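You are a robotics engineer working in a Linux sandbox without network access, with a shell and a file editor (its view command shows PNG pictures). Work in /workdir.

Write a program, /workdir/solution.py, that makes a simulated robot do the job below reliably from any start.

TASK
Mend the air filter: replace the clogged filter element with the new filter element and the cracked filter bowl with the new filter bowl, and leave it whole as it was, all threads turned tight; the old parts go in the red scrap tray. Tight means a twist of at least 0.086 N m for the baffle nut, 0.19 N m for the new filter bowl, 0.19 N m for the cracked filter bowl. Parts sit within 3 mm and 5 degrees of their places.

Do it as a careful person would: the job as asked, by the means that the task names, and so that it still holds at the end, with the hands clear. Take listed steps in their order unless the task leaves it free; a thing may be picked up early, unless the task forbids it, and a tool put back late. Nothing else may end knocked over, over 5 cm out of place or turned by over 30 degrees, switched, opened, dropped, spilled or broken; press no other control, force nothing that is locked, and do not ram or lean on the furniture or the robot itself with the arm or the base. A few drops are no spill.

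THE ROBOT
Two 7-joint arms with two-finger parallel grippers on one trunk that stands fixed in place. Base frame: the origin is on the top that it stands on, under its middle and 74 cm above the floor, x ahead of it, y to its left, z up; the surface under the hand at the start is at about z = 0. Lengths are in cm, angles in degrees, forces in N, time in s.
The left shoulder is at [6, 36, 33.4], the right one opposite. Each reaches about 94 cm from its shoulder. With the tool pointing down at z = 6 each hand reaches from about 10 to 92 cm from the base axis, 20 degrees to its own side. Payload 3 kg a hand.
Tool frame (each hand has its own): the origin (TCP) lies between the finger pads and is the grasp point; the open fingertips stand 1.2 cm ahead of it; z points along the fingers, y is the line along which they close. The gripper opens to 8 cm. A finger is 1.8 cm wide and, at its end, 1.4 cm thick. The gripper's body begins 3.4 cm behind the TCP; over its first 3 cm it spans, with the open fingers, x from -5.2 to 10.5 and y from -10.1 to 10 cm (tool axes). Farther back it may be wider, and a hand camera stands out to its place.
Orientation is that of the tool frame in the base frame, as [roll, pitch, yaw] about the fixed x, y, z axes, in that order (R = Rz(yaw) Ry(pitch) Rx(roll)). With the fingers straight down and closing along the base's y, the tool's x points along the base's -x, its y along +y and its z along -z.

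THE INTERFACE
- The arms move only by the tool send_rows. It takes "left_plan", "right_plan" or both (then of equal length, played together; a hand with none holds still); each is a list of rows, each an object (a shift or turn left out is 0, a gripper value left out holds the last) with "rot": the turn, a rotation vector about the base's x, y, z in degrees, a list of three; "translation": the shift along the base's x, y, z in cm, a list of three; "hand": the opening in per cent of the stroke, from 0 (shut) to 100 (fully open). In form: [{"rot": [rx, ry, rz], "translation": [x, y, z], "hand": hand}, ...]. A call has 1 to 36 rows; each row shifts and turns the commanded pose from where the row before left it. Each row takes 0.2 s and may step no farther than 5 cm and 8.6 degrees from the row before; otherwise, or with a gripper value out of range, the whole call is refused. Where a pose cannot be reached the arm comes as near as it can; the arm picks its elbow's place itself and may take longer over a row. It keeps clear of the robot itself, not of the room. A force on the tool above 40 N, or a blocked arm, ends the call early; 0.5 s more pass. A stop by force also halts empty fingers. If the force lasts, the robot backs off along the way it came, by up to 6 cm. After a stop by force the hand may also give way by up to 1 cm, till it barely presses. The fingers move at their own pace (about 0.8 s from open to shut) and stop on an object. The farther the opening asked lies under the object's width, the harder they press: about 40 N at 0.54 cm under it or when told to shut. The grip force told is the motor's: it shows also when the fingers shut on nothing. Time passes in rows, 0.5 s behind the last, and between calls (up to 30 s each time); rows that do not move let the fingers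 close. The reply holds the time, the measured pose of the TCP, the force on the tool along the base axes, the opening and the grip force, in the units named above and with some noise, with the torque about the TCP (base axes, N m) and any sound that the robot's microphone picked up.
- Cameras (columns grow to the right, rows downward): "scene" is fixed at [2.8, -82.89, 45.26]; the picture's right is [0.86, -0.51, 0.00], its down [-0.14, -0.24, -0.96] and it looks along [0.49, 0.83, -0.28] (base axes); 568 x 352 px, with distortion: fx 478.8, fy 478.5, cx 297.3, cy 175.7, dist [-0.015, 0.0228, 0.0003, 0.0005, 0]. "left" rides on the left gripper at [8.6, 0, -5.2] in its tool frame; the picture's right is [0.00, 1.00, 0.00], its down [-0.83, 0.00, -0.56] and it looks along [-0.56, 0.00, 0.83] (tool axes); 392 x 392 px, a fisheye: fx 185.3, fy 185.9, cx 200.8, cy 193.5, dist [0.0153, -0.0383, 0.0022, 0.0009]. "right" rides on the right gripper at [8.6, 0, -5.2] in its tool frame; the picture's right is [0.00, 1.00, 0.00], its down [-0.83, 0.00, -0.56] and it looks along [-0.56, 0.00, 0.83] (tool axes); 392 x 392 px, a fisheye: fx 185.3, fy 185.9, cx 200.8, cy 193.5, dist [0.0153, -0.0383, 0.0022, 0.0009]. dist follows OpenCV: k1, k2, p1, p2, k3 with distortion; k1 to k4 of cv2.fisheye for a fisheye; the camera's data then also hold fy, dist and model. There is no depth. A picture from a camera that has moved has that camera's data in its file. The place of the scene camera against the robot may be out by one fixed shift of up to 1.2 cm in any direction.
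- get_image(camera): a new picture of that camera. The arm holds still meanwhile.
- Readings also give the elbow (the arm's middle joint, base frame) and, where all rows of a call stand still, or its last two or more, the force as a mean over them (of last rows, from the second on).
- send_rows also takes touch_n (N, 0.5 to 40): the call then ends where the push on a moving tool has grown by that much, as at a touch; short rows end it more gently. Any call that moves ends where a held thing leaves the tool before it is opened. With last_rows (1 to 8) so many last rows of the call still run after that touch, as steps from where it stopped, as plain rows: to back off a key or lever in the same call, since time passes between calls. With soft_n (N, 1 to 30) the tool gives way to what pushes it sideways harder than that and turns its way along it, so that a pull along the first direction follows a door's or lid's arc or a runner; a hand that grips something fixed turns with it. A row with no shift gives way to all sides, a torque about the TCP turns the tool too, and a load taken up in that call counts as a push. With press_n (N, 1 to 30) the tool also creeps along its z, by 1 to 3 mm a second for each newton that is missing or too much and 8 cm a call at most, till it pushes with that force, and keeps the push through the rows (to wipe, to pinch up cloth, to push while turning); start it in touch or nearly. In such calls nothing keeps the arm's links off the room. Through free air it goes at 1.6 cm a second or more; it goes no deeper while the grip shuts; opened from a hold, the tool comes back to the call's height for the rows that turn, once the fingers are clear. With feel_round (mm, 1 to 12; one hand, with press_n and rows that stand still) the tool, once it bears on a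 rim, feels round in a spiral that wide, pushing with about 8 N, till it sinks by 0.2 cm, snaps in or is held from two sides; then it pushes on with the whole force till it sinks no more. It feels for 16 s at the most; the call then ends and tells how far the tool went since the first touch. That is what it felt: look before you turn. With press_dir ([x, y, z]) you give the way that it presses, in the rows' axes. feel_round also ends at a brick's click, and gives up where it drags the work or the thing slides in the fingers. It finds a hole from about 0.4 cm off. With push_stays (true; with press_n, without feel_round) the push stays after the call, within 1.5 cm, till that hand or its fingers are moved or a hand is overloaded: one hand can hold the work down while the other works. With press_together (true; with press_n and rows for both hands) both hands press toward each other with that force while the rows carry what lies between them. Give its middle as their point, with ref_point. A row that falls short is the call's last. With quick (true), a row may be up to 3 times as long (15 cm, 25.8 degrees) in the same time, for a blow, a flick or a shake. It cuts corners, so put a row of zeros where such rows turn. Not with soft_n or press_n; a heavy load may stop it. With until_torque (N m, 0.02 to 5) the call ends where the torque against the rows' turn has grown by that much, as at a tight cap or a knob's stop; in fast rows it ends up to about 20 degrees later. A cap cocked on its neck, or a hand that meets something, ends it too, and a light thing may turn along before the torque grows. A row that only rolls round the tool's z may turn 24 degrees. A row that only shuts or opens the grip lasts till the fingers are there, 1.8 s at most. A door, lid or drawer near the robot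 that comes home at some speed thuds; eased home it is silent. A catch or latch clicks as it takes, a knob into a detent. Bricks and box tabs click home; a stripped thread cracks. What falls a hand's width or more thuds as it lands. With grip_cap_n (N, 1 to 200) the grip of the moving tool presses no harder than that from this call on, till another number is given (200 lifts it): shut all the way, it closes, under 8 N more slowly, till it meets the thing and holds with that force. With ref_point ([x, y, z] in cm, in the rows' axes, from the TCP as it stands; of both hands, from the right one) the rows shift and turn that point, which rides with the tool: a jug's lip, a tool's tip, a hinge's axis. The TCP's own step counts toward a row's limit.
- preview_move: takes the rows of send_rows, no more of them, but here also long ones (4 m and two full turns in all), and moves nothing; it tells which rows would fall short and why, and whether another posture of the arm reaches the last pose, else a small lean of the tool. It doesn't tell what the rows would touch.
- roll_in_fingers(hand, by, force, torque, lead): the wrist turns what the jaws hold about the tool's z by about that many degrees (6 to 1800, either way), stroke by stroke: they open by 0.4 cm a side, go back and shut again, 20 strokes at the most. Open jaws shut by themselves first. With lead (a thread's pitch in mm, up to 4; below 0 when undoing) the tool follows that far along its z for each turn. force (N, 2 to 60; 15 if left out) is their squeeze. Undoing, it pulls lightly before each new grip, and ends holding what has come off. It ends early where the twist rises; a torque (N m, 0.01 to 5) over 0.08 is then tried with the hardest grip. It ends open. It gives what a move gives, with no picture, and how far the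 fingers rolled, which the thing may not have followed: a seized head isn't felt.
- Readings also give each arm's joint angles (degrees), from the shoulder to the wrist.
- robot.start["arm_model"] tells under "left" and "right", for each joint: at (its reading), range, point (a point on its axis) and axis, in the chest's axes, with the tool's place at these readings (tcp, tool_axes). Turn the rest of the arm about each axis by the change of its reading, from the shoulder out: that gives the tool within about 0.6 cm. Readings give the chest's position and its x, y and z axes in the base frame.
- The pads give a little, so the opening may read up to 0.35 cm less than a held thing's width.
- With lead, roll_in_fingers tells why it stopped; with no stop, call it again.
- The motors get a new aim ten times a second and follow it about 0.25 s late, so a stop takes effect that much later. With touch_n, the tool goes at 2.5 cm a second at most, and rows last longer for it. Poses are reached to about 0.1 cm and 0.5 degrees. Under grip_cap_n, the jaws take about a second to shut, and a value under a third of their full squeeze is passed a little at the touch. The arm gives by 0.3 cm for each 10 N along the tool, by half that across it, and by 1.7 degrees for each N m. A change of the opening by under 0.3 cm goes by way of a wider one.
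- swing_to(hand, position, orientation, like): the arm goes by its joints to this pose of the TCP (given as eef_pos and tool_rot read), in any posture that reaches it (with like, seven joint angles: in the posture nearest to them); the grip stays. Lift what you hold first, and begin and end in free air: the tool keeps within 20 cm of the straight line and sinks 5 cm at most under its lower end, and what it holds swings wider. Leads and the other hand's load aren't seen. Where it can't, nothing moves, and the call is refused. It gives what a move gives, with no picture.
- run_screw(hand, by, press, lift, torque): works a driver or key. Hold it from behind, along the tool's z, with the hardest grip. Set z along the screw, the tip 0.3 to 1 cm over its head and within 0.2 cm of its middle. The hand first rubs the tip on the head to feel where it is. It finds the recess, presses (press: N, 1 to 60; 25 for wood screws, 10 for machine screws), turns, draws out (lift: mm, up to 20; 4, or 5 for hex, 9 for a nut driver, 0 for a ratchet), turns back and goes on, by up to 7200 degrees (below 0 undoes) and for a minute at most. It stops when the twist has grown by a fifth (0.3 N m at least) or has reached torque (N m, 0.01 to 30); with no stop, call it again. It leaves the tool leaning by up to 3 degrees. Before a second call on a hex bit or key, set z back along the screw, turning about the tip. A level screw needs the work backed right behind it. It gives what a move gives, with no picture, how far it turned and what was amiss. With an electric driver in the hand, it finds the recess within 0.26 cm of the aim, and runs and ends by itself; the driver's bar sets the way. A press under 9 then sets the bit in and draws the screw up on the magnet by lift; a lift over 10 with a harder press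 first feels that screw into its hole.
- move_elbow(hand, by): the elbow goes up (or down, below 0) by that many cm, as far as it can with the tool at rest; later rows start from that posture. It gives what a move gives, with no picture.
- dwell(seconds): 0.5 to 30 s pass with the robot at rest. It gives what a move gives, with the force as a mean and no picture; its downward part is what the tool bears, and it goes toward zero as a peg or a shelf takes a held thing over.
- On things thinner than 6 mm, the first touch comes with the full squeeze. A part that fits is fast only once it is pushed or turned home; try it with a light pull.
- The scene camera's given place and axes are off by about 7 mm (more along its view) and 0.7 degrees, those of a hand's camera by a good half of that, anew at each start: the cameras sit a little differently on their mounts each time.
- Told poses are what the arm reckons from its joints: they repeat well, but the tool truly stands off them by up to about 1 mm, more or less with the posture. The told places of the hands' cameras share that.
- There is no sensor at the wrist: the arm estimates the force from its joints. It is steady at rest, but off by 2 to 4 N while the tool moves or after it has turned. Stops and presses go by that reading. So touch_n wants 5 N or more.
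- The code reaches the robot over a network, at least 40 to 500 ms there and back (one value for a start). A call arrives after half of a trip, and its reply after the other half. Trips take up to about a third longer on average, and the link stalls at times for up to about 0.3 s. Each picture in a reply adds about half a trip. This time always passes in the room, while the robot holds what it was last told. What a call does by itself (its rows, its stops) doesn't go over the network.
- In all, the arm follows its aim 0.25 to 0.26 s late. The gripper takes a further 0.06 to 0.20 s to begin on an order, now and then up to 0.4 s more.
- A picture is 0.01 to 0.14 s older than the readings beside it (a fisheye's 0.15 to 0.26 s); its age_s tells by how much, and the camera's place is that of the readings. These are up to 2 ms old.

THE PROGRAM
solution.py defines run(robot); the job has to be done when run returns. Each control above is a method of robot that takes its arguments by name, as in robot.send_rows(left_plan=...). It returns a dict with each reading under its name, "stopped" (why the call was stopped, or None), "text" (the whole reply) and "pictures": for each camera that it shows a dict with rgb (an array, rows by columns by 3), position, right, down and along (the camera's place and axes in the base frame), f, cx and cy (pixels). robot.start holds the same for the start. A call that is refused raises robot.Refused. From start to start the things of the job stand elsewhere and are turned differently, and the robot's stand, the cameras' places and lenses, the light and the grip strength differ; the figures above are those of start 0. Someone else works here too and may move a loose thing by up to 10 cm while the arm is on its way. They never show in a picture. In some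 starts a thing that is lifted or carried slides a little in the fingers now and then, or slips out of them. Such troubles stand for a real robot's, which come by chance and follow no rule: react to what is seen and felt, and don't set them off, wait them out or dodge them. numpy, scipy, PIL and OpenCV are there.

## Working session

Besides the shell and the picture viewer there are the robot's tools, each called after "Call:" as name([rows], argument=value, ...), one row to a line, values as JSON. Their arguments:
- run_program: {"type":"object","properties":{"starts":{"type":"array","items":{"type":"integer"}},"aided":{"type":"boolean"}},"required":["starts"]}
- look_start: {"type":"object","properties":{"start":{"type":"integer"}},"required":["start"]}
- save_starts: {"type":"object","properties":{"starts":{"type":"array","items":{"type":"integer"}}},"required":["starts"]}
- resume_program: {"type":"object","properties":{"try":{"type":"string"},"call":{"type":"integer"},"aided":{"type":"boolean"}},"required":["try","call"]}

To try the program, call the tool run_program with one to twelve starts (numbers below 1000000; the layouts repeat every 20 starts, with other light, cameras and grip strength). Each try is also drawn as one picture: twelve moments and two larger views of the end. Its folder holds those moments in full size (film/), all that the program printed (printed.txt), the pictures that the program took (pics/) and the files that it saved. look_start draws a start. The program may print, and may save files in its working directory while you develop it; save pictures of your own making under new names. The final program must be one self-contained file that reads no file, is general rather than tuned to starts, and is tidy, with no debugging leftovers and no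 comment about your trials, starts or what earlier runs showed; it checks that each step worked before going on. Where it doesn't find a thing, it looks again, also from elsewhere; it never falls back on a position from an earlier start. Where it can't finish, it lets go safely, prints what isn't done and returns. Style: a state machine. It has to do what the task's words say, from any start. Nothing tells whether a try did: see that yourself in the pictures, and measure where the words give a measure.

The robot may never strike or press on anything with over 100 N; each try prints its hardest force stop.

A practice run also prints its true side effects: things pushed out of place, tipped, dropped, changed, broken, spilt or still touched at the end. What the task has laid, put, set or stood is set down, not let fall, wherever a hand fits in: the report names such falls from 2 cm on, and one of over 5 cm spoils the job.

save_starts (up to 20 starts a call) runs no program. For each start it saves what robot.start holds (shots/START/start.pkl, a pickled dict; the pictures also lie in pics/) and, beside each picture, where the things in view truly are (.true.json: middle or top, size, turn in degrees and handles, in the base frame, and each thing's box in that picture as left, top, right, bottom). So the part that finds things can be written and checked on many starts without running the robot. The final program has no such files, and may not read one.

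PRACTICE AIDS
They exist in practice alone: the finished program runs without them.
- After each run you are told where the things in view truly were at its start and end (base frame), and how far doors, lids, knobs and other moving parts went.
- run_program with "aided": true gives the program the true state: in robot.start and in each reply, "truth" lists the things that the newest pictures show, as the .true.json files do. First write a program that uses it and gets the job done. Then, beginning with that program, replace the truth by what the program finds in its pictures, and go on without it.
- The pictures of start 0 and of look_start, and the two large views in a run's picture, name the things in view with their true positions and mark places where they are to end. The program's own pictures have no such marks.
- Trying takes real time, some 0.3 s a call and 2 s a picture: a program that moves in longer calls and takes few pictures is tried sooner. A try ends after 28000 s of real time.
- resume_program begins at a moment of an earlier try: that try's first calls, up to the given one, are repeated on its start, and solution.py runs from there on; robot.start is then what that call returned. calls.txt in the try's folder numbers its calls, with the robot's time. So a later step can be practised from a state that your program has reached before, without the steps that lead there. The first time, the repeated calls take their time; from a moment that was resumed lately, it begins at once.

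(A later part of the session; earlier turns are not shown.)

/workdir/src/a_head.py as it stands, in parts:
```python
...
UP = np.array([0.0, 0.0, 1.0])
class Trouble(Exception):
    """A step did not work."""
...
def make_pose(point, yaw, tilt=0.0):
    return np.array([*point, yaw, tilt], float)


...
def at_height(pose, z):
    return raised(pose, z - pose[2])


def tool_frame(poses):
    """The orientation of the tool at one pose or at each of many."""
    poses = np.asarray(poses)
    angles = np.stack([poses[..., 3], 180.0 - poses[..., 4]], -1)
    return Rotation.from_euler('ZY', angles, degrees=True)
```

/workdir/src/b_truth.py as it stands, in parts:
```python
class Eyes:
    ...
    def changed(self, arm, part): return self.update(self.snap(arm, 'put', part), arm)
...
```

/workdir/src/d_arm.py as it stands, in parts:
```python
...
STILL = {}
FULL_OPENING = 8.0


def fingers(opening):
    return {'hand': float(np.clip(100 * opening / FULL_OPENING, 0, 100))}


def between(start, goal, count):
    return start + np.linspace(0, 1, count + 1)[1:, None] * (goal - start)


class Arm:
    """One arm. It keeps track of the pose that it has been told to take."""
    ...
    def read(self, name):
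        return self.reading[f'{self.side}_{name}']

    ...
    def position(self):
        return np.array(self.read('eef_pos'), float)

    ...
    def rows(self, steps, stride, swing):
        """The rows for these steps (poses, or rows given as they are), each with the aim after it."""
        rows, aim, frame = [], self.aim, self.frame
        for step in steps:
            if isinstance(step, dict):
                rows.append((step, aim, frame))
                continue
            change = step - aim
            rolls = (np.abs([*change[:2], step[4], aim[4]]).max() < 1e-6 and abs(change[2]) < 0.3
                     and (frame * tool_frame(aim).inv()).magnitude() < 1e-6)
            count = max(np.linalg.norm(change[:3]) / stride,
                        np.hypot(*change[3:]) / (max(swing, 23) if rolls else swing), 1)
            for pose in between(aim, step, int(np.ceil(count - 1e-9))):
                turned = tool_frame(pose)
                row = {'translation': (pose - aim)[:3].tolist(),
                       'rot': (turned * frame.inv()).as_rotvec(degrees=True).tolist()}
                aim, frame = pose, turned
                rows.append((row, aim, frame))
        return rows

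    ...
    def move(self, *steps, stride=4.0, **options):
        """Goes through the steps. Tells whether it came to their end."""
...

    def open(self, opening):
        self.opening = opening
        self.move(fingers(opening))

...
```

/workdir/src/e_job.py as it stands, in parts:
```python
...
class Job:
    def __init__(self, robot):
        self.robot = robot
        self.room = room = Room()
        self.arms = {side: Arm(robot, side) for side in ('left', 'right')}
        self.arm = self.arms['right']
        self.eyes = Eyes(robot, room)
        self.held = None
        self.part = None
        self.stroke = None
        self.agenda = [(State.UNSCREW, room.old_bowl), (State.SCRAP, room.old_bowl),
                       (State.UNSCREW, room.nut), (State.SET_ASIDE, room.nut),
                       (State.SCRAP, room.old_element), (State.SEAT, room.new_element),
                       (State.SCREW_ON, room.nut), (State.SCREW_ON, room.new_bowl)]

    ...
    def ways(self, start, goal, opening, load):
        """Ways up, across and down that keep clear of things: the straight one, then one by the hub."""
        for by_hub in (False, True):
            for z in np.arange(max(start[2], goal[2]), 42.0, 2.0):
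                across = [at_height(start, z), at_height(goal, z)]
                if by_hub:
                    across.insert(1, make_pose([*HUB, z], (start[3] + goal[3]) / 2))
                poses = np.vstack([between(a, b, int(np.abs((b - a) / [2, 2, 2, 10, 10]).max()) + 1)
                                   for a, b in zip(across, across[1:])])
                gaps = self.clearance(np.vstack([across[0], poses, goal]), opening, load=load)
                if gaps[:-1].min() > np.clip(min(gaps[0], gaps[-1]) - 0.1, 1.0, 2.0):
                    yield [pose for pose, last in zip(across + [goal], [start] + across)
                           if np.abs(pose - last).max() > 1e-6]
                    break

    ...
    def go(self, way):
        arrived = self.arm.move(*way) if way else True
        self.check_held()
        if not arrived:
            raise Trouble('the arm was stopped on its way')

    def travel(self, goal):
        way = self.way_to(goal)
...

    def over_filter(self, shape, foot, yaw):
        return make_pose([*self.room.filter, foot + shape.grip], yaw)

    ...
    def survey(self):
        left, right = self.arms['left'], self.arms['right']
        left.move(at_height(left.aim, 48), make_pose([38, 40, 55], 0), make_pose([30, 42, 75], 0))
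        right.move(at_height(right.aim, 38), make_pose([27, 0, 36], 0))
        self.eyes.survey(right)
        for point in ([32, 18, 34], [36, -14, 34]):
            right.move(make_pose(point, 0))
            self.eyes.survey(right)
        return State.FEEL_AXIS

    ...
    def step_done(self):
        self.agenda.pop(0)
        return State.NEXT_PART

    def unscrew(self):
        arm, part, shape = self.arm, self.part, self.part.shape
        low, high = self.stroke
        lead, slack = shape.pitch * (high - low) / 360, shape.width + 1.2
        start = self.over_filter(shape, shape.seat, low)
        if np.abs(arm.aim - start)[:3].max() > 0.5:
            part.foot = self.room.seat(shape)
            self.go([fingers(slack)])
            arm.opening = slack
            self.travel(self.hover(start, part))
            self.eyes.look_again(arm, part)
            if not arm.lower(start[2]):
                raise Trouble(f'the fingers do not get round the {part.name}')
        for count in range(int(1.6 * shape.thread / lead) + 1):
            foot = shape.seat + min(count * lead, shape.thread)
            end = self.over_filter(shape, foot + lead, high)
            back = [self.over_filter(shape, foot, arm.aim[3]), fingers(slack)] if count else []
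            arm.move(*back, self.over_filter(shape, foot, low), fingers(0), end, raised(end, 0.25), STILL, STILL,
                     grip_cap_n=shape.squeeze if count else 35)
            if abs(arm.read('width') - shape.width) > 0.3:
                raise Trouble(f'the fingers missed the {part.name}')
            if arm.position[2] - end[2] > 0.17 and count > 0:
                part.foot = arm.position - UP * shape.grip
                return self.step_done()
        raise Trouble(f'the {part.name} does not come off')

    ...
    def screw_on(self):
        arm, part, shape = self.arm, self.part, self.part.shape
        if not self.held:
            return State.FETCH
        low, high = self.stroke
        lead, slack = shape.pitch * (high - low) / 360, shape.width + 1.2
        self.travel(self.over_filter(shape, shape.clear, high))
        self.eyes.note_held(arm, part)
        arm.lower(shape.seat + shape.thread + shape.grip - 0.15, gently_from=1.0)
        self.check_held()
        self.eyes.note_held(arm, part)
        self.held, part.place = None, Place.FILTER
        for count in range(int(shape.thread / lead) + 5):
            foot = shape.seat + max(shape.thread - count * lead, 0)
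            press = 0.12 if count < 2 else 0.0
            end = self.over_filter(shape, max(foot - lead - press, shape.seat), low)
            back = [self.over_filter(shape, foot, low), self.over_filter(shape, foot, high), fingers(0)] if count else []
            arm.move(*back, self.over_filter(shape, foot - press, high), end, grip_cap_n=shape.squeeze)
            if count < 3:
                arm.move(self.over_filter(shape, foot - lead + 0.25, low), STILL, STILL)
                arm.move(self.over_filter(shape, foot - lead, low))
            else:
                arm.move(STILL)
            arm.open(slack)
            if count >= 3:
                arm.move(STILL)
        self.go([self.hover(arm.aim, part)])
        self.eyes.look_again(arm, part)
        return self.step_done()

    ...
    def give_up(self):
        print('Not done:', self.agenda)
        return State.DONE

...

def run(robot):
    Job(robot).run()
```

```bash
cd /workdir; python3 - <<'E'
import re
def sub(f,a,b):
    s=open(f).read(); assert s.count(a)==1,(f,a,s.count(a)); open(f,'w').write(s.replace(a,b))
sub('src/d_arm.py',"""            rolls = (np.abs([*change[:2], step[4], aim[4]]).max() < 1e-6 and abs(change[2]) < 0.3
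""","""            rolls = (abs(step[4]) + abs(aim[4]) < 1e-6 and np.linalg.norm(change[:3]) < 0.4
""")
sub('src/d_arm.py',"""    def open(self, opening):""","""    def trim(self):
        \"\"\"In free air: corrects the aim by a share of what the measured place is off it.\"\"\"
        self.aim = self.aim + [*(0.35 * (self.position - self.aim[:3])), 0, 0]

    def open(self, opening):""")
sub('src/e_job.py',"""            raise Trouble('the arm was stopped on its way')
""","""            raise Trouble('the arm was stopped on its way')
        self.arm.trim()
""")
s=open('src/e_job.py').read()
a=s.index("        for count in range(int(1.6 * shape.thread"); b=s.index("        raise Trouble(f'the {part.name} does not come off')")
s=s[:a]+"""        for count in range(int(1.6 * shape.thread / lead) + 1):
            foot = shape.seat + min(count * lead, shape.thread)
            end = self.over_filter(shape, foot + lead, high)
            back = [self.over_filter(shape, foot, arm.aim[3]), fingers(slack)] if count else []
            arm.move(*back, self.over_filter(shape, foot, low), fingers(0), end,
                     grip_cap_n=shape.squeeze if count else 35)
            if abs(arm.read('width') - shape.width) > 0.3:
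                raise Trouble(f'the fingers missed the {part.name}')
            if (count + 1) * lead > 0.65 * shape.thread and self.follows_pull():
                part.foot = arm.position - UP * shape.grip
                return self.step_done()
"""+s[b:]
s=s.replace("""    def over_filter(self,""","""    def follows_pull(self):
        \"\"\"Pulls lightly at what the fingers hold; a part on its thread stays where it is.\"\"\"
        before = self.arm.position[2]
        self.arm.move(at_height(self.arm.aim, before + 0.42), STILL)
        return self.arm.position[2] - before > 0.22

    def over_filter(self,""")
s=s.replace("""                arm.move(self.over_filter(shape, foot - lead + 0.25, low), STILL, STILL)
""","""                print('free?', self.follows_pull())
""")
s=s.replace("print('Not done:', self.agenda)","print('Not done:', [(s.name, p.name) for s, p in self.agenda])")
s=s.replace("""        right.move(at_height(right.aim, 38), make_pose([27, 0, 36], 0))
""","""        right.move(at_height(right.aim, 38), make_pose([27, 0, 36], 0))
        right.trim()
""").replace("""            right.move(make_pose(point, 0))
""","""            self.go([make_pose(point, 0)])
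""")
open('src/e_job.py','w').write(s)
s=open('src/z_dev.py').read()
s=s.replace("def run(robot):","""_t0 = Arm.trim
def _trim(self):
    print('       off', np.round(self.position - self.aim[:3], 2)); _t0(self)
Arm.trim = _trim
def run(robot):""")
open('src/z_dev.py','w').write(s)
E
cat > build_aided.sh <<'E'
cd /workdir; cat src/a_head.py src/b_truth.py src/c_room.py src/d_arm.py src/e_job.py src/z_dev.py > solution.py
E
sh build_aided.sh
```

```text
(no output)
```

Call:
run_program(starts=[1], aided=true)

```text
start 1: the program ran to its end; ended at 165 s after 70 calls; force stops 0; side effects: none; picture: runs/016_start1/film.png
truly, at the start (base frame, cm): new filter element middle [27.2, 5.0, 1.6], turned 61.0 degrees; new filter bowl middle [36.5, 12.4, 4.3], turned -98.0 degrees; cracked filter bowl middle [27.0, 21.0, 13.3], turned -90.0 degrees; red scrap tray top [27.0, -10.0, 0.4], turned -90.0 degrees; leaflet middle [54.0, 30.8, 13.3], turned -80.0 degrees; red scrap tray middle [27.0, -10.0, 1.3], turned -90.0 degrees
truly, at the end (base frame, cm): new filter element middle [27.2, 5.0, 1.6], turned 61.0 degrees; baffle nut middle [27.0, 21.0, 14.9], turned 97.0 degrees; new filter bowl middle [36.5, 12.4, 4.3], turned -98.0 degrees; clogged filter element middle [27.0, 21.0, 12.0], turned -90.0 degrees; cracked filter bowl middle [25.7, -6.4, 4.7], turned 1.0 degrees; red scrap tray top [27.0, -10.0, 0.4], turned -90.0 degrees; leaflet middle [54.0, 30.8, 13.3], turned -80.0 degrees; red scrap tray middle [27.0, -10.0, 1.3], turned -90.0 degrees
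.5] Tz 0.03 w 3.31 0.1 {'touch_n': 8.0}  
  51   96.3 r n6 [27.06, 21.0, 15.25] yaw -0 F [0.9, -0.6, -0.9] Tz -0.05 w 3.31 0.0 {'touch_n': 8.0}  
  52   99.4 r n10 [27.08, 21.0, 15.33] yaw -180 F [-1.5, -6.2, -4.9] Tz -0.47 w 2.12 37.1 {'grip_cap_n': 35}  
  53  105.1 r n19 [27.0, 20.98, 15.4] yaw -180 F [-4.0, -8.0, -1.3] Tz -0.57 w 2.15 19.4 {'grip_cap_n': 22}  
  54  110.9 r n19 [27.0, 20.98, 15.49] yaw -180 F [-5.6, -9.4, 0.0] Tz -0.56 w 2.15 20.2 {'grip_cap_n': 22}  
  55  116.7 r n19 [27.1, 21.01, 15.62] yaw -180 F [-1.8, -6.6, -3.0] Tz -0.57 w 2.12 20.4 {'grip_cap_n': 22}  
  56  122.5 r n19 [27.02, 21.0, 15.67] yaw -180 F [-5.2, -8.0, -1.5] Tz -0.51 w 2.12 19.9 {'grip_cap_n': 22}  
  57  128.2 r n19 [27.06, 20.99, 15.72] yaw -180 F [-1.3, -1.7, -2.3] Tz -0.53 w 2.12 20.5 {'grip_cap_n': 22}  
  58  133.9 r n19 [27.06, 21.0, 15.87] yaw -180 F [-2.2, -3.9, -0.3] Tz -0.58 w 2.12 20.0 {'grip_cap_n': 22}  
  59  139.6 r n19 [27.03, 20.99, 15.95] yaw -180 F [-1.2, -4.9, 1.0] Tz -0.48 w 2.12 20.1 {'grip_cap_n': 22}  
  60  145.5 r n19 [27.03, 20.98, 15.96] yaw -180 F [-3.8, -5.0, -1.3] Tz -0.6 w 2.12 20.4 {'grip_cap_n': 22}  
  61  146.6 r n2 [27.02, 20.99, 16.09] yaw 180 F [-2.0, 1.6, -14.2] Tz -0.64 w 2.15 21.0   
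  62  152.3 r n19 [27.04, 20.99, 16.11] yaw -180 F [-1.9, -6.0, -0.9] Tz -0.57 w 2.12 20.7 {'grip_cap_n': 22}  
  63  153.4 r n2 [27.04, 20.98, 16.26] yaw 180 F [-0.7, 0.0, -14.3] Tz -0.62 w 2.15 21.3   
  64  159.1 r n19 [27.02, 20.99, 16.17] yaw -180 F [-2.4, -4.8, -1.5] Tz -0.64 w 2.12 20.7 {'grip_cap_n': 22}  
  65  160.2 r n2 [27.01, 21.0, 16.42] yaw 180 F [-4.0, -3.5, -15.1] Tz -0.69 w 2.15 21.2   
== set_aside baffle nut cpu 1
  66 PIC p011 held baffle nut  [27.0, 21.0, 15.0] yaw 97.0 tilt 0 z [14.2, 15.8] INHAND [-0.01  0.   -1.42]
  67  161.9 r n3 [27.0, 21.07, 17.81] yaw 180 F [-1.8, -4.2, -1.5] Tz -0.59 w 0.0 0.1  STOP stopped in row 3 (right hand): the held thing left the tool; the commanded pose is now the measured one 
== search baffle nut cpu 1
  68  163.4 r n1 [27.02, 21.07, 17.81] yaw 180 F [-1.3, -4.1, -1.5] Tz -0.65 w 4.58 0.1   
  69  164.5 r n2 [27.08, 21.07, 22.79] yaw 180 F [-2.7, -3.1, -1.3] Tz -0.53 w 4.58 0.0   
       off [ 0.08  0.   -0.02]
  70 PIC p012 search baffle nut  [27.0, 21.0, 14.9] yaw 97.0 tilt 0 z [14.1, 15.7]
== give_up baffle nut cpu 1
Not done: [('SET_ASIDE', 'baffle nut'), ('SCRAP', 'clogged filter element'), ('SEAT', 'new filter element'), ('SCREW_ON', 'baffle nut'), ('SCREW_ON', 'new filter bowl')]
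```

```bash
cd /workdir; cut -c1-150 runs/016_start1/printed.txt | sed "s/{'grip_cap_n': /cap/; s/{'touch_n': 8.0}/T/; s/STOP stopped in row.*changed.*/TOUCH/" | awk '{printf "%s%s", ($1=="off"?" ":"\n"), $0}' | sed 's/  */ /g' | head -230
```

```text
== survey cpu 1
 1 3.6 l n14 [30.01, 41.95, 74.96] yaw 0 F [-0.9, -1.0, -1.8] Tz -0.04 w 8.0 0.0 
 2 6.3 r n10 [27.04, -0.0, 35.96] yaw -0 F [-0.3, -0.2, -1.1] Tz 0.25 w 8.0 0.0 off [ 0.04 -0. -0.04]
 3 PIC p001 survey 
 4 8.3 r n5 [32.01, 18.06, 33.98] yaw -0 F [-0.5, 0.1, -1.3] Tz 0.12 w 8.0 0.0 off [ 0.01 0.06 -0.02]
 5 PIC p002 survey 
 6 11.1 r n9 [35.94, -14.08, 33.92] yaw 0 F [-0.6, -0.1, 0.3] Tz 0.06 w 8.0 0.1 off [-0.06 -0.08 -0.08]
 7 PIC p003 survey 
== feel_axis cpu 1
 9 17.7 r n27 [27.16, 21.07, 22.15] yaw -180 F [-2.9, -2.4, -0.8] Tz -0.29 w 8.0 0.0 off [0.06 0.17 0. ]
 10 18.6 r n1 [27.06, 20.96, 22.15] yaw -180 F [-3.2, -2.7, -0.9] Tz -0.21 w 8.0 0.0 off [-0.04 0.06 0. ]
 11 PIC p004 look cracked filter bowl [27.0, 21.0, 13.3] yaw -90.0 tilt 0 z [9.0, 17.6]
 12 20.4 r n4 [27.05, 20.96, 22.18] yaw 90 F [-2.1, -3.0, -2.0] Tz -0.22 w 8.0 0.0 off [-0.05 0.06 0.03]
 13 PIC p005 look cracked filter bowl [27.0, 21.0, 13.3] yaw -90.0 tilt 0 z [9.0, 17.6]
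 14 22.2 r n4 [27.11, 20.85, 22.2] yaw -0 F [-0.3, -0.7, -0.2] Tz 0.1 w 8.0 0.2 off [ 0.01 -0.05 0.05]
 15 PIC p006 look cracked filter bowl [27.0, 21.0, 13.3] yaw -90.0 tilt 0 z [9.0, 17.6]
 16 24.0 r n4 [27.08, 20.9, 22.17] yaw 90 F [-1.1, -2.1, 0.4] Tz -0.3 w 8.0 0.0 off [-0.02 0. 0.02]
 17 27.7 r n15 [27.08, 20.91, 14.85] yaw 90 F [-1.0, -1.2, 0.6] Tz 0.09 w 8.0 0.0 T 
 18 29.2 r n3 [27.07, 20.91, 14.82] yaw 90 F [-1.5, -1.7, 0.6] Tz 0.07 w 6.0 0.0 
 19 31.1 r n2 [27.03, 20.91, 14.82] yaw 90 F [-4.8, -2.0, 1.2] Tz 0.03 w 4.41 22.0 cap22} 
 20 33.3 r n6 [27.01, 20.88, 14.8] yaw -0 F [1.2, 1.4, 0.9] Tz 0.34 w 6.0 0.1 
 21 35.2 r n2 [27.01, 21.03, 14.8] yaw 0 F [2.4, 7.6, 0.5] Tz 0.41 w 4.41 21.5 cap22} 
 22 37.8 r n6 [27.03, 21.04, 14.82] yaw 91 F [-0.8, 0.7, -1.5] Tz 0.04 w 6.0 0.1 
 23 39.7 r n2 [27.03, 21.03, 14.79] yaw 90 F [-1.1, 0.2, -0.8] Tz 0.0 w 4.41 21.4 cap22} 
 24 41.8 r n6 [27.04, 21.04, 14.8] yaw -0 F [1.3, 3.1, -0.9] Tz 0.43 w 6.0 0.0 
 25 43.7 r n2 [27.06, 21.04, 14.79] yaw -0 F [0.7, 2.8, -0.5] Tz 0.43 w 4.41 21.9 cap22} 
 26 44.8 r n1 [27.06, 21.04, 14.78] yaw -0 F [0.7, 2.6, -0.5] Tz 0.4 w 6.0 0.1 
== unscrew cracked filter bowl cpu 1
 27 47.7 r n10 [26.99, 20.99, 14.89] yaw -180 F [-1.7, -1.5, -1.8] Tz -0.13 w 4.41 37.6 cap35} 
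 28 53.2 r n19 [26.98, 21.0, 14.98] yaw -180 F [-1.0, -1.0, -0.6] Tz -0.15 w 4.41 21.2 cap22} 
 29 58.7 r n19 [26.97, 21.01, 15.06] yaw -180 F [-2.4, -2.6, -1.7] Tz -0.1 w 4.41 22.4 cap22} 
 30 64.6 r n19 [27.02, 20.98, 15.17] yaw -180 F [-1.6, -2.0, -0.9] Tz -0.26 w 4.41 21.1 cap22} 
 31 65.7 r n2 [27.02, 20.98, 15.17] yaw -180 F [-0.4, 2.2, -9.4] Tz -0.26 w 4.41 21.0 
 32 71.4 r n19 [27.0, 21.0, 15.22] yaw -180 F [-1.8, -1.7, -0.2] Tz -0.22 w 4.41 20.8 cap22} 
 33 72.5 r n2 [27.04, 20.98, 15.56] yaw -180 F [-1.1, -1.6, -1.6] Tz -0.21 w 4.41 21.1 
== scrap cracked filter bowl cpu 1
 35 PIC p007 held cracked filter bowl [27.0, 21.0, 14.2] yaw 91.0 tilt 0 z [9.9, 18.5] INHAND [-0.04 0.02 -1.36]
 36 74.3 r n3 [27.08, 21.01, 16.6] yaw -180 F [-1.4, -2.8, -1.4] Tz -0.16 w 4.41 21.0 
 37 75.4 r n2 [26.98, 20.96, 22.08] yaw -180 F [-2.6, -1.7, -1.0] Tz -0.16 w 4.41 20.7 off [-0.05 -0.08 -0.07]
 39 79.3 r n15 [25.74, -6.33, 10.16] yaw 90 F [-0.9, -1.1, -2.4] Tz 0.12 w 4.41 21.7 off [0.04 0.07 0.01]
 40 PIC p008 put cracked filter bowl [25.7, -6.4, 8.8] yaw 1.0 tilt 0 z [4.5, 13.1] INHAND [-0.04 -0.07 -1.36]
 41 81.7 r n7 [25.71, -6.35, 6.92] yaw 90 F [0.2, 0.4, -0.3] Tz -0.03 w 4.41 21.3 T 
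 42 83.6 r n6 [25.74, -6.31, 6.13] yaw 90 F [-0.3, 1.0, 0.2] Tz -0.08 w 4.41 21.3 T 
 43 85.2 r n1 [25.75, -6.32, 6.13] yaw 90 F [-0.2, 1.0, 0.9] Tz -0.07 w 5.6 0.1 
 44 86.3 r n2 [25.68, -6.35, 13.16] yaw 90 F [1.4, -0.5, 0.9] Tz -0.13 w 5.6 0.1 off [-0.03 0.03 0.06]
 45 PIC p009 look cracked filter bowl [25.7, -6.4, 4.7] yaw 1.0 tilt 0 z [0.4, 9.0]
== unscrew baffle nut cpu 1
 46 88.3 r n1 [25.69, -6.35, 13.13] yaw 90 F [1.4, -0.3, 0.6] Tz -0.18 w 3.31 0.2 off [-0.01 0.02 0.01]
 48 92.0 r n14 [26.97, 21.01, 19.28] yaw -0 F [2.0, 1.5, 1.8] Tz 0.38 w 3.31 0.1 off [-0.06 -0.03 -0.02]
 49 PIC p010 look baffle nut [27.0, 21.0, 14.4] yaw -90.0 tilt 0 z [13.6, 15.2]
 50 94.4 r n7 [27.01, 21.04, 16.08] yaw -0 F [-0.6, 1.8, -0.5] Tz 0.03 w 3.31 0.1 T 
 51 96.3 r n6 [27.06, 21.0, 15.25] yaw -0 F [0.9, -0.6, -0.9] Tz -0.05 w 3.31 0.0 T 
 52 99.4 r n10 [27.08, 21.0, 15.33] yaw -180 F [-1.5, -6.2, -4.9] Tz -0.47 w 2.12 37.1 cap35} 
 53 105.1 r n19 [27.0, 20.98, 15.4] yaw -180 F [-4.0, -8.0, -1.3] Tz -0.57 w 2.15 19.4 cap22} 
 54 110.9 r n19 [27.0, 20.98, 15.49] yaw -180 F [-5.6, -9.4, 0.0] Tz -0.56 w 2.15 20.2 cap22} 
 55 116.7 r n19 [27.1, 21.01, 15.62] yaw -180 F [-1.8, -6.6, -3.0] Tz -0.57 w 2.12 20.4 cap22} 
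 56 122.5 r n19 [27.02, 21.0, 15.67] yaw -180 F [-5.2, -8.0, -1.5] Tz -0.51 w 2.12 19.9 cap22} 
 57 128.2 r n19 [27.06, 20.99, 15.72] yaw -180 F [-1.3, -1.7, -2.3] Tz -0.53 w 2.12 20.5 cap22} 
 58 133.9 r n19 [27.06, 21.0, 15.87] yaw -180 F [-2.2, -3.9, -0.3] Tz -0.58 w 2.12 20.0 cap22} 
 59 139.6 r n19 [27.03, 20.99, 15.95] yaw -180 F [-1.2, -4.9, 1.0] Tz -0.48 w 2.12 20.1 cap22} 
 60 145.5 r n19 [27.03, 20.98, 15.96] yaw -180 F [-3.8, -5.0, -1.3] Tz -0.6 w 2.12 20.4 cap22} 
 61 146.6 r n2 [27.02, 20.99, 16.09] yaw 180 F [-2.0, 1.6, -14.2] Tz -0.64 w 2.15 21.0 
 62 152.3 r n19 [27.04, 20.99, 16.11] yaw -180 F [-1.9, -6.0, -0.9] Tz -0.57 w 2.12 20.7 cap22} 
 63 153.4 r n2 [27.04, 20.98, 16.26] yaw 180 F [-0.7, 0.0, -14.3] Tz -0.62 w 2.15 21.3 
 64 159.1 r n19 [27.02, 20.99, 16.17] yaw -180 F [-2.4, -4.8, -1.5] Tz -0.64 w 2.12 20.7 cap22} 
 65 160.2 r n2 [27.01, 21.0, 16.42] yaw 180 F [-4.0, -3.5, -15.1] Tz -0.69 w 2.15 21.2 
== set_aside baffle nut cpu 1
 66 PIC p011 held baffle nut [27.0, 21.0, 15.0] yaw 97.0 tilt 0 z [14.2, 15.8] INHAND [-0.01 0. -1.42]
 67 161.9 r n3 [27.0, 21.07, 17.81] yaw 180 F [-1.8, -4.2, -1.5] Tz -0.59 w 0.0 0.1 STOP stopped in row 3 (right hand): the held thing left the too
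== search baffle nut cpu 1
 68 163.4 r n1 [27.02, 21.07, 17.81] yaw 180 F [-1.3, -4.1, -1.5] Tz -0.65 w 4.58 0.1 
 69 164.5 r n2 [27.08, 21.07, 22.79] yaw 180 F [-2.7, -3.1, -1.3] Tz -0.53 w 4.58 0.0 off [ 0.08 0. -0.02]
 70 PIC p012 search baffle nut [27.0, 21.0, 14.9] yaw 97.0 tilt 0 z [14.1, 15.7]
== give_up baffle nut cpu 1
Not done: [('SET_ASIDE', 'baffle nut'), ('SCRAP', 'clogged filter element'), ('SEAT', 'new filter element'), ('SCREW_ON', 'baffle nut'), ('SCREW_ON', 
```

```bash
cd /workdir; sed -n '1,3p;53p' runs/016_start1/calls.txt | cut -c1-900; ls runs/016_start1 runs/016_start1/pics | head -50
```

```text
1 3.6 s send_rows
2 6.3 s send_rows
3 6.5 s get_image
53 105.1 s send_rows
runs/016_start1:
calls.txt
film
film.png
p001.pkl
p002.pkl
p003.pkl
p004.pkl
p005.pkl
p006.pkl
p007.pkl
p008.pkl
p009.pkl
p010.pkl
p011.pkl
p012.pkl
pics
printed.txt
solution.py

runs/016_start1/pics:
000_left.json
000_left.png
000_right.json
000_right.png
000_scene.json
000_scene.png
004_right.json
004_right.png
006_right.json
006_right.png
008_right.json
008_right.png
014_right.json
014_right.png
016_right.json
016_right.png
018_right.json
018_right.png
047_right.json
047_right.png
053_right.json
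053_right.png
059_right.json
059_right.png
064_right.json
064_right.png
088_right.json
088_right.png
093_right.json
```

```bash
cd /workdir; cat > solution.py <<'E'
def run(robot):
    def s(rows,tag):
        try: r=robot.send_rows(right_plan=rows); print(tag,r['right_eef_pos'],r['right_tool_rot'])
        except robot.Refused as e: print(tag,'refused',e)
    s([{'translation':[-4,0,1]}]*3,'0')
    for k in range(3): s([{'translation':[0.004,0.014,0.016],'rot':[0.04,0.004,0.14]}]*36,'a')
    s([{'rot':[-4.3,0,0]}],'b')
    s([{'rot':[0.1,0.1,22]}],'c'); s([{'rot':[0.5,0.5,-22]}],'c');s([{'rot':[0,0,22],'translation':[1,0,1]}],'c'); s([{'rot':[2,0,-22]}],'c')
E
```

```text
(no output)
```

Call:
run_program(starts=[1], aided=true)

```text
start 1: the program ran to its end; ended at 29 s after 9 calls; force stops 0; side effects: none; picture: runs/017_start1/film.png
truly, at the start (base frame, cm): new filter element middle [27.2, 5.0, 1.6], turned 61.0 degrees; new filter bowl middle [36.5, 12.4, 4.3], turned -98.0 degrees; cracked filter bowl middle [27.0, 21.0, 13.3], turned -90.0 degrees; red scrap tray top [27.0, -10.0, 0.4], turned -90.0 degrees; leaflet middle [54.0, 30.8, 13.3], turned -80.0 degrees; red scrap tray middle [27.0, -10.0, 1.3], turned -90.0 degrees
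truly, at the end (base frame, cm): new filter element middle [27.2, 5.0, 1.6], turned 61.0 degrees; new filter bowl middle [36.5, 12.4, 4.3], turned -98.0 degrees; cracked filter bowl middle [27.0, 21.0, 13.3], turned -90.0 degrees; red scrap tray top [27.0, -10.0, 0.4], turned -90.0 degrees; leaflet middle [54.0, 30.8, 13.3], turned -80.0 degrees; red scrap tray middle [27.0, -10.0, 1.3], turned -90.0 degrees
0 [38.95, -16.65, 35.82] [-180.0, 0.3, 179.9]
a [39.0, -16.27, 36.55] [178.6, 0.3, -175.0]
a [39.02, -15.84, 37.27] [177.3, 0.6, -169.9]
a [39.06, -15.53, 37.99] [175.7, 0.3, -164.9]
b [39.02, -15.57, 38.1] [-179.9, -0.6, -164.8]
c [39.0, -15.53, 38.0] [179.9, -0.5, -142.8]
c [39.02, -15.56, 37.98] [178.9, -0.8, -165.4]
c refused row 1 steps farther than a row can; nothing moved
c [39.05, -15.52, 38.05] [177.3, -0.5, 172.9]
```

```bash
cd /workdir; python3 - <<'E'
def sub(f,a,b):
    s=open(f).read(); assert s.count(a)==1,(f,a,s.count(a)); open(f,'w').write(s.replace(a,b))
s=open('src/d_arm.py').read()
a=s.index("            change = step - aim"); b=s.index("        return rows")
s=s[:a]+"""            shift, turn = np.linalg.norm((step - aim)[:3]), np.hypot(*(step - aim)[3:])
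            count = max(shift / stride, turn / swing)
            if abs(step[4]) + abs(aim[4]) < 0.5:
                count = min(count, max(shift / ROLL_SHIFT, turn / ROLL_TURN))
            for pose in between(aim, step, max(int(np.ceil(count - 0.01)), 1)):
                translation = np.round((pose - aim)[:3], 2)
                rot = np.round((tool_frame(pose) * frame.inv()).as_rotvec(degrees=True), 2)
                aim = make_pose(aim[:3] + translation, *pose[3:])
                frame = Rotation.from_rotvec(rot, degrees=True) * frame
                rows.append(({'translation': translation.tolist(), 'rot': rot.tolist()}, aim, frame))
"""+s[b:]
s=s.replace("FULL_OPENING = 8.0\n","FULL_OPENING = 8.0\nROLL_TURN, ROLL_SHIFT = 23.0, 0.02   # the most for a row that rolls about the fingers\n")
s=s.replace(".max() < 1e-6",".max() < 0.02")
open('src/d_arm.py','w').write(s)
sub('src/e_job.py',"if np.abs(pose - last).max() > 1e-6]","if np.abs(pose - last).max() > 0.01]")
sub('src/e_job.py',"""        before = self.arm.position[2]
        self.arm.move(at_height(self.arm.aim, before + 0.42), STILL)
        return self.arm.position[2] - before > 0.22
""","""        arm = self.arm
        height, force = arm.position[2], arm.read('force')[2]
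        arm.move(at_height(arm.aim, height + 0.38), STILL)
        return arm.position[2] - height > 0.2 and force - arm.read('force')[2] < 4.0
""")
sub('src/e_job.py',"grip_cap_n=shape.squeeze if count else 35)","grip_cap_n=30 if count else 36)")
E
sh build_aided.sh; cat > tmp/show.sh <<'E'
cut -c1-${2:-170} $1/printed.txt | sed "s/{'grip_cap_n': /cap/; s/{'touch_n': 8.0}/T/; s/STOP stopped in row.*changed.*/TOUCH/" | awk '{printf "%s%s", ($1=="off"?" ":"\n"), $0}' | sed 's/  */ /g; s/,//g'
E
```

```text
(no output)
```

Call:
run_program(starts=[1], aided=true)

```text
start 1: the program ran to its end; ended at 587 s after 298 calls; force stops 3, the hardest at 40 N; side effects: none; picture: runs/018_start1/film.png
truly, at the start (base frame, cm): new filter element middle [27.2, 5.0, 1.6], turned 61.0 degrees; new filter bowl middle [36.5, 12.4, 4.3], turned -98.0 degrees; cracked filter bowl middle [27.0, 21.0, 13.3], turned -90.0 degrees; red scrap tray top [27.0, -10.0, 0.4], turned -90.0 degrees; leaflet middle [54.0, 30.8, 13.3], turned -80.0 degrees; red scrap tray middle [27.0, -10.0, 1.3], turned -90.0 degrees
truly, at the end (base frame, cm): new filter element middle [27.0, 21.0, 12.0], turned 106.0 degrees; baffle nut middle [27.0, 21.0, 14.4], turned -23.0 degrees; new filter bowl middle [27.0, 21.0, 13.3], turned 37.0 degrees; clogged filter element middle [28.7, -14.6, 2.0], turned -75.0 degrees; cracked filter bowl middle [25.7, -6.5, 4.7], turned 2.0 degrees; red scrap tray top [27.0, -10.0, 0.4], turned -90.0 degrees; red scrap tray middle [27.0, -10.0, 1.3], turned -90.0 degrees
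e commanded pose is now the measured one 
 275  540.9 r n1 [27.06, 20.92, 14.8] yaw 147 F [0.5, -0.7, -0.7] Tz 0.27 w 4.38 22.5   
 276  542.2 r n1 [27.05, 20.93, 14.8] yaw 146 F [-0.5, 0.2, -0.8] Tz 0.1 w 5.57 0.0   
 277  543.1 r n1 [27.05, 20.93, 14.8] yaw 146 F [-0.4, 0.1, -0.9] Tz 0.12 w 5.57 0.0   
 278  549.0 r n25 [27.13, 20.82, 14.76] yaw 128 F [0.8, -2.5, -1.0] Tz 0.29 w 4.41 22.6 {'grip_cap_n': 22} STOP stopped in row 21 (right hand): the force on the tool passed its limit at 40 N (the readings are from after the stop); the commanded pose is now the measured one 
 279  549.9 r n1 [27.13, 20.82, 14.76] yaw 128 F [1.0, -1.6, -1.4] Tz 0.27 w 4.41 22.6   
 280  551.0 r n1 [27.13, 20.82, 14.75] yaw 128 F [0.5, -1.6, -0.9] Tz 0.05 w 5.6 0.1   
 281  551.9 r n1 [27.13, 20.82, 14.76] yaw 128 F [0.6, -1.8, -1.0] Tz 0.06 w 5.6 0.0   
 282  559.4 r n29 [27.16, 20.96, 14.81] yaw -0 F [3.4, 0.2, 0.3] Tz 0.89 w 4.38 20.7 {'grip_cap_n': 22}  
 283  560.3 r n1 [27.16, 20.96, 14.81] yaw -0 F [3.5, 0.6, -0.3] Tz 0.83 w 4.38 21.5   
 284  561.4 r n1 [27.04, 21.02, 14.74] yaw -0 F [2.3, 3.0, -1.0] Tz 0.62 w 5.57 0.0   
 285  562.3 r n1 [27.04, 21.02, 14.74] yaw -0 F [2.5, 3.1, -1.0] Tz 0.59 w 5.57 0.0   
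 286  566.8 r n19 [27.22, 20.82, 14.74] yaw 147 F [-0.4, -0.7, -1.2] Tz 0.17 w 4.38 20.3 {'grip_cap_n': 22} STOP stopped in row 14 (right hand): the force on the tool passed its limit at 40 N (the readings are from after the stop); the commanded pose is now the measured one 
 287  567.7 r n1 [27.22, 20.82, 14.74] yaw 147 F [-0.5, -0.2, -1.1] Tz 0.15 w 4.38 20.8   
 288  569.3 r n1 [27.21, 20.83, 14.75] yaw 147 F [-0.8, -0.3, -0.7] Tz 0.03 w 5.57 0.0   
 289  570.2 r n1 [27.21, 20.83, 14.75] yaw 147 F [-0.7, -0.4, -0.9] Tz 0.03 w 5.57 0.0   
 290  578.7 r n32 [27.16, 20.98, 14.8] yaw 0 F [3.3, 1.7, -0.2] Tz 0.76 w 4.38 21.2 {'grip_cap_n': 22}  
 291  579.6 r n1 [27.16, 20.98, 14.8] yaw 0 F [3.2, 1.7, 0.2] Tz 0.74 w 4.38 21.7   
 292  580.9 r n1 [27.09, 21.06, 14.82] yaw -1 F [1.5, 2.9, 0.1] Tz 0.44 w 5.57 0.0   
 293  581.8 r n1 [27.1, 21.06, 14.81] yaw -0 F [1.3, 2.9, -0.1] Tz 0.42 w 5.57 0.1   
 294  582.9 r n2 [27.04, 21.02, 22.14] yaw -0 F [1.9, 2.8, -1.4] Tz 0.47 w 5.57 0.0   
       off [-0.01 -0.   -0.01]
 295 PIC p039 look new filter bowl  [27.0, 21.0, 13.3] yaw 37.0 tilt 0 z [9.0, 17.6]
== inspect new filter bowl cpu 3
 297  586.1 r n10 [26.96, 0.03, 35.94] yaw -0 F [1.8, 3.6, -0.3] Tz 0.46 w 5.57 0.1   
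       off [-0.04  0.03 -0.06]
 298 PIC p040 survey
```

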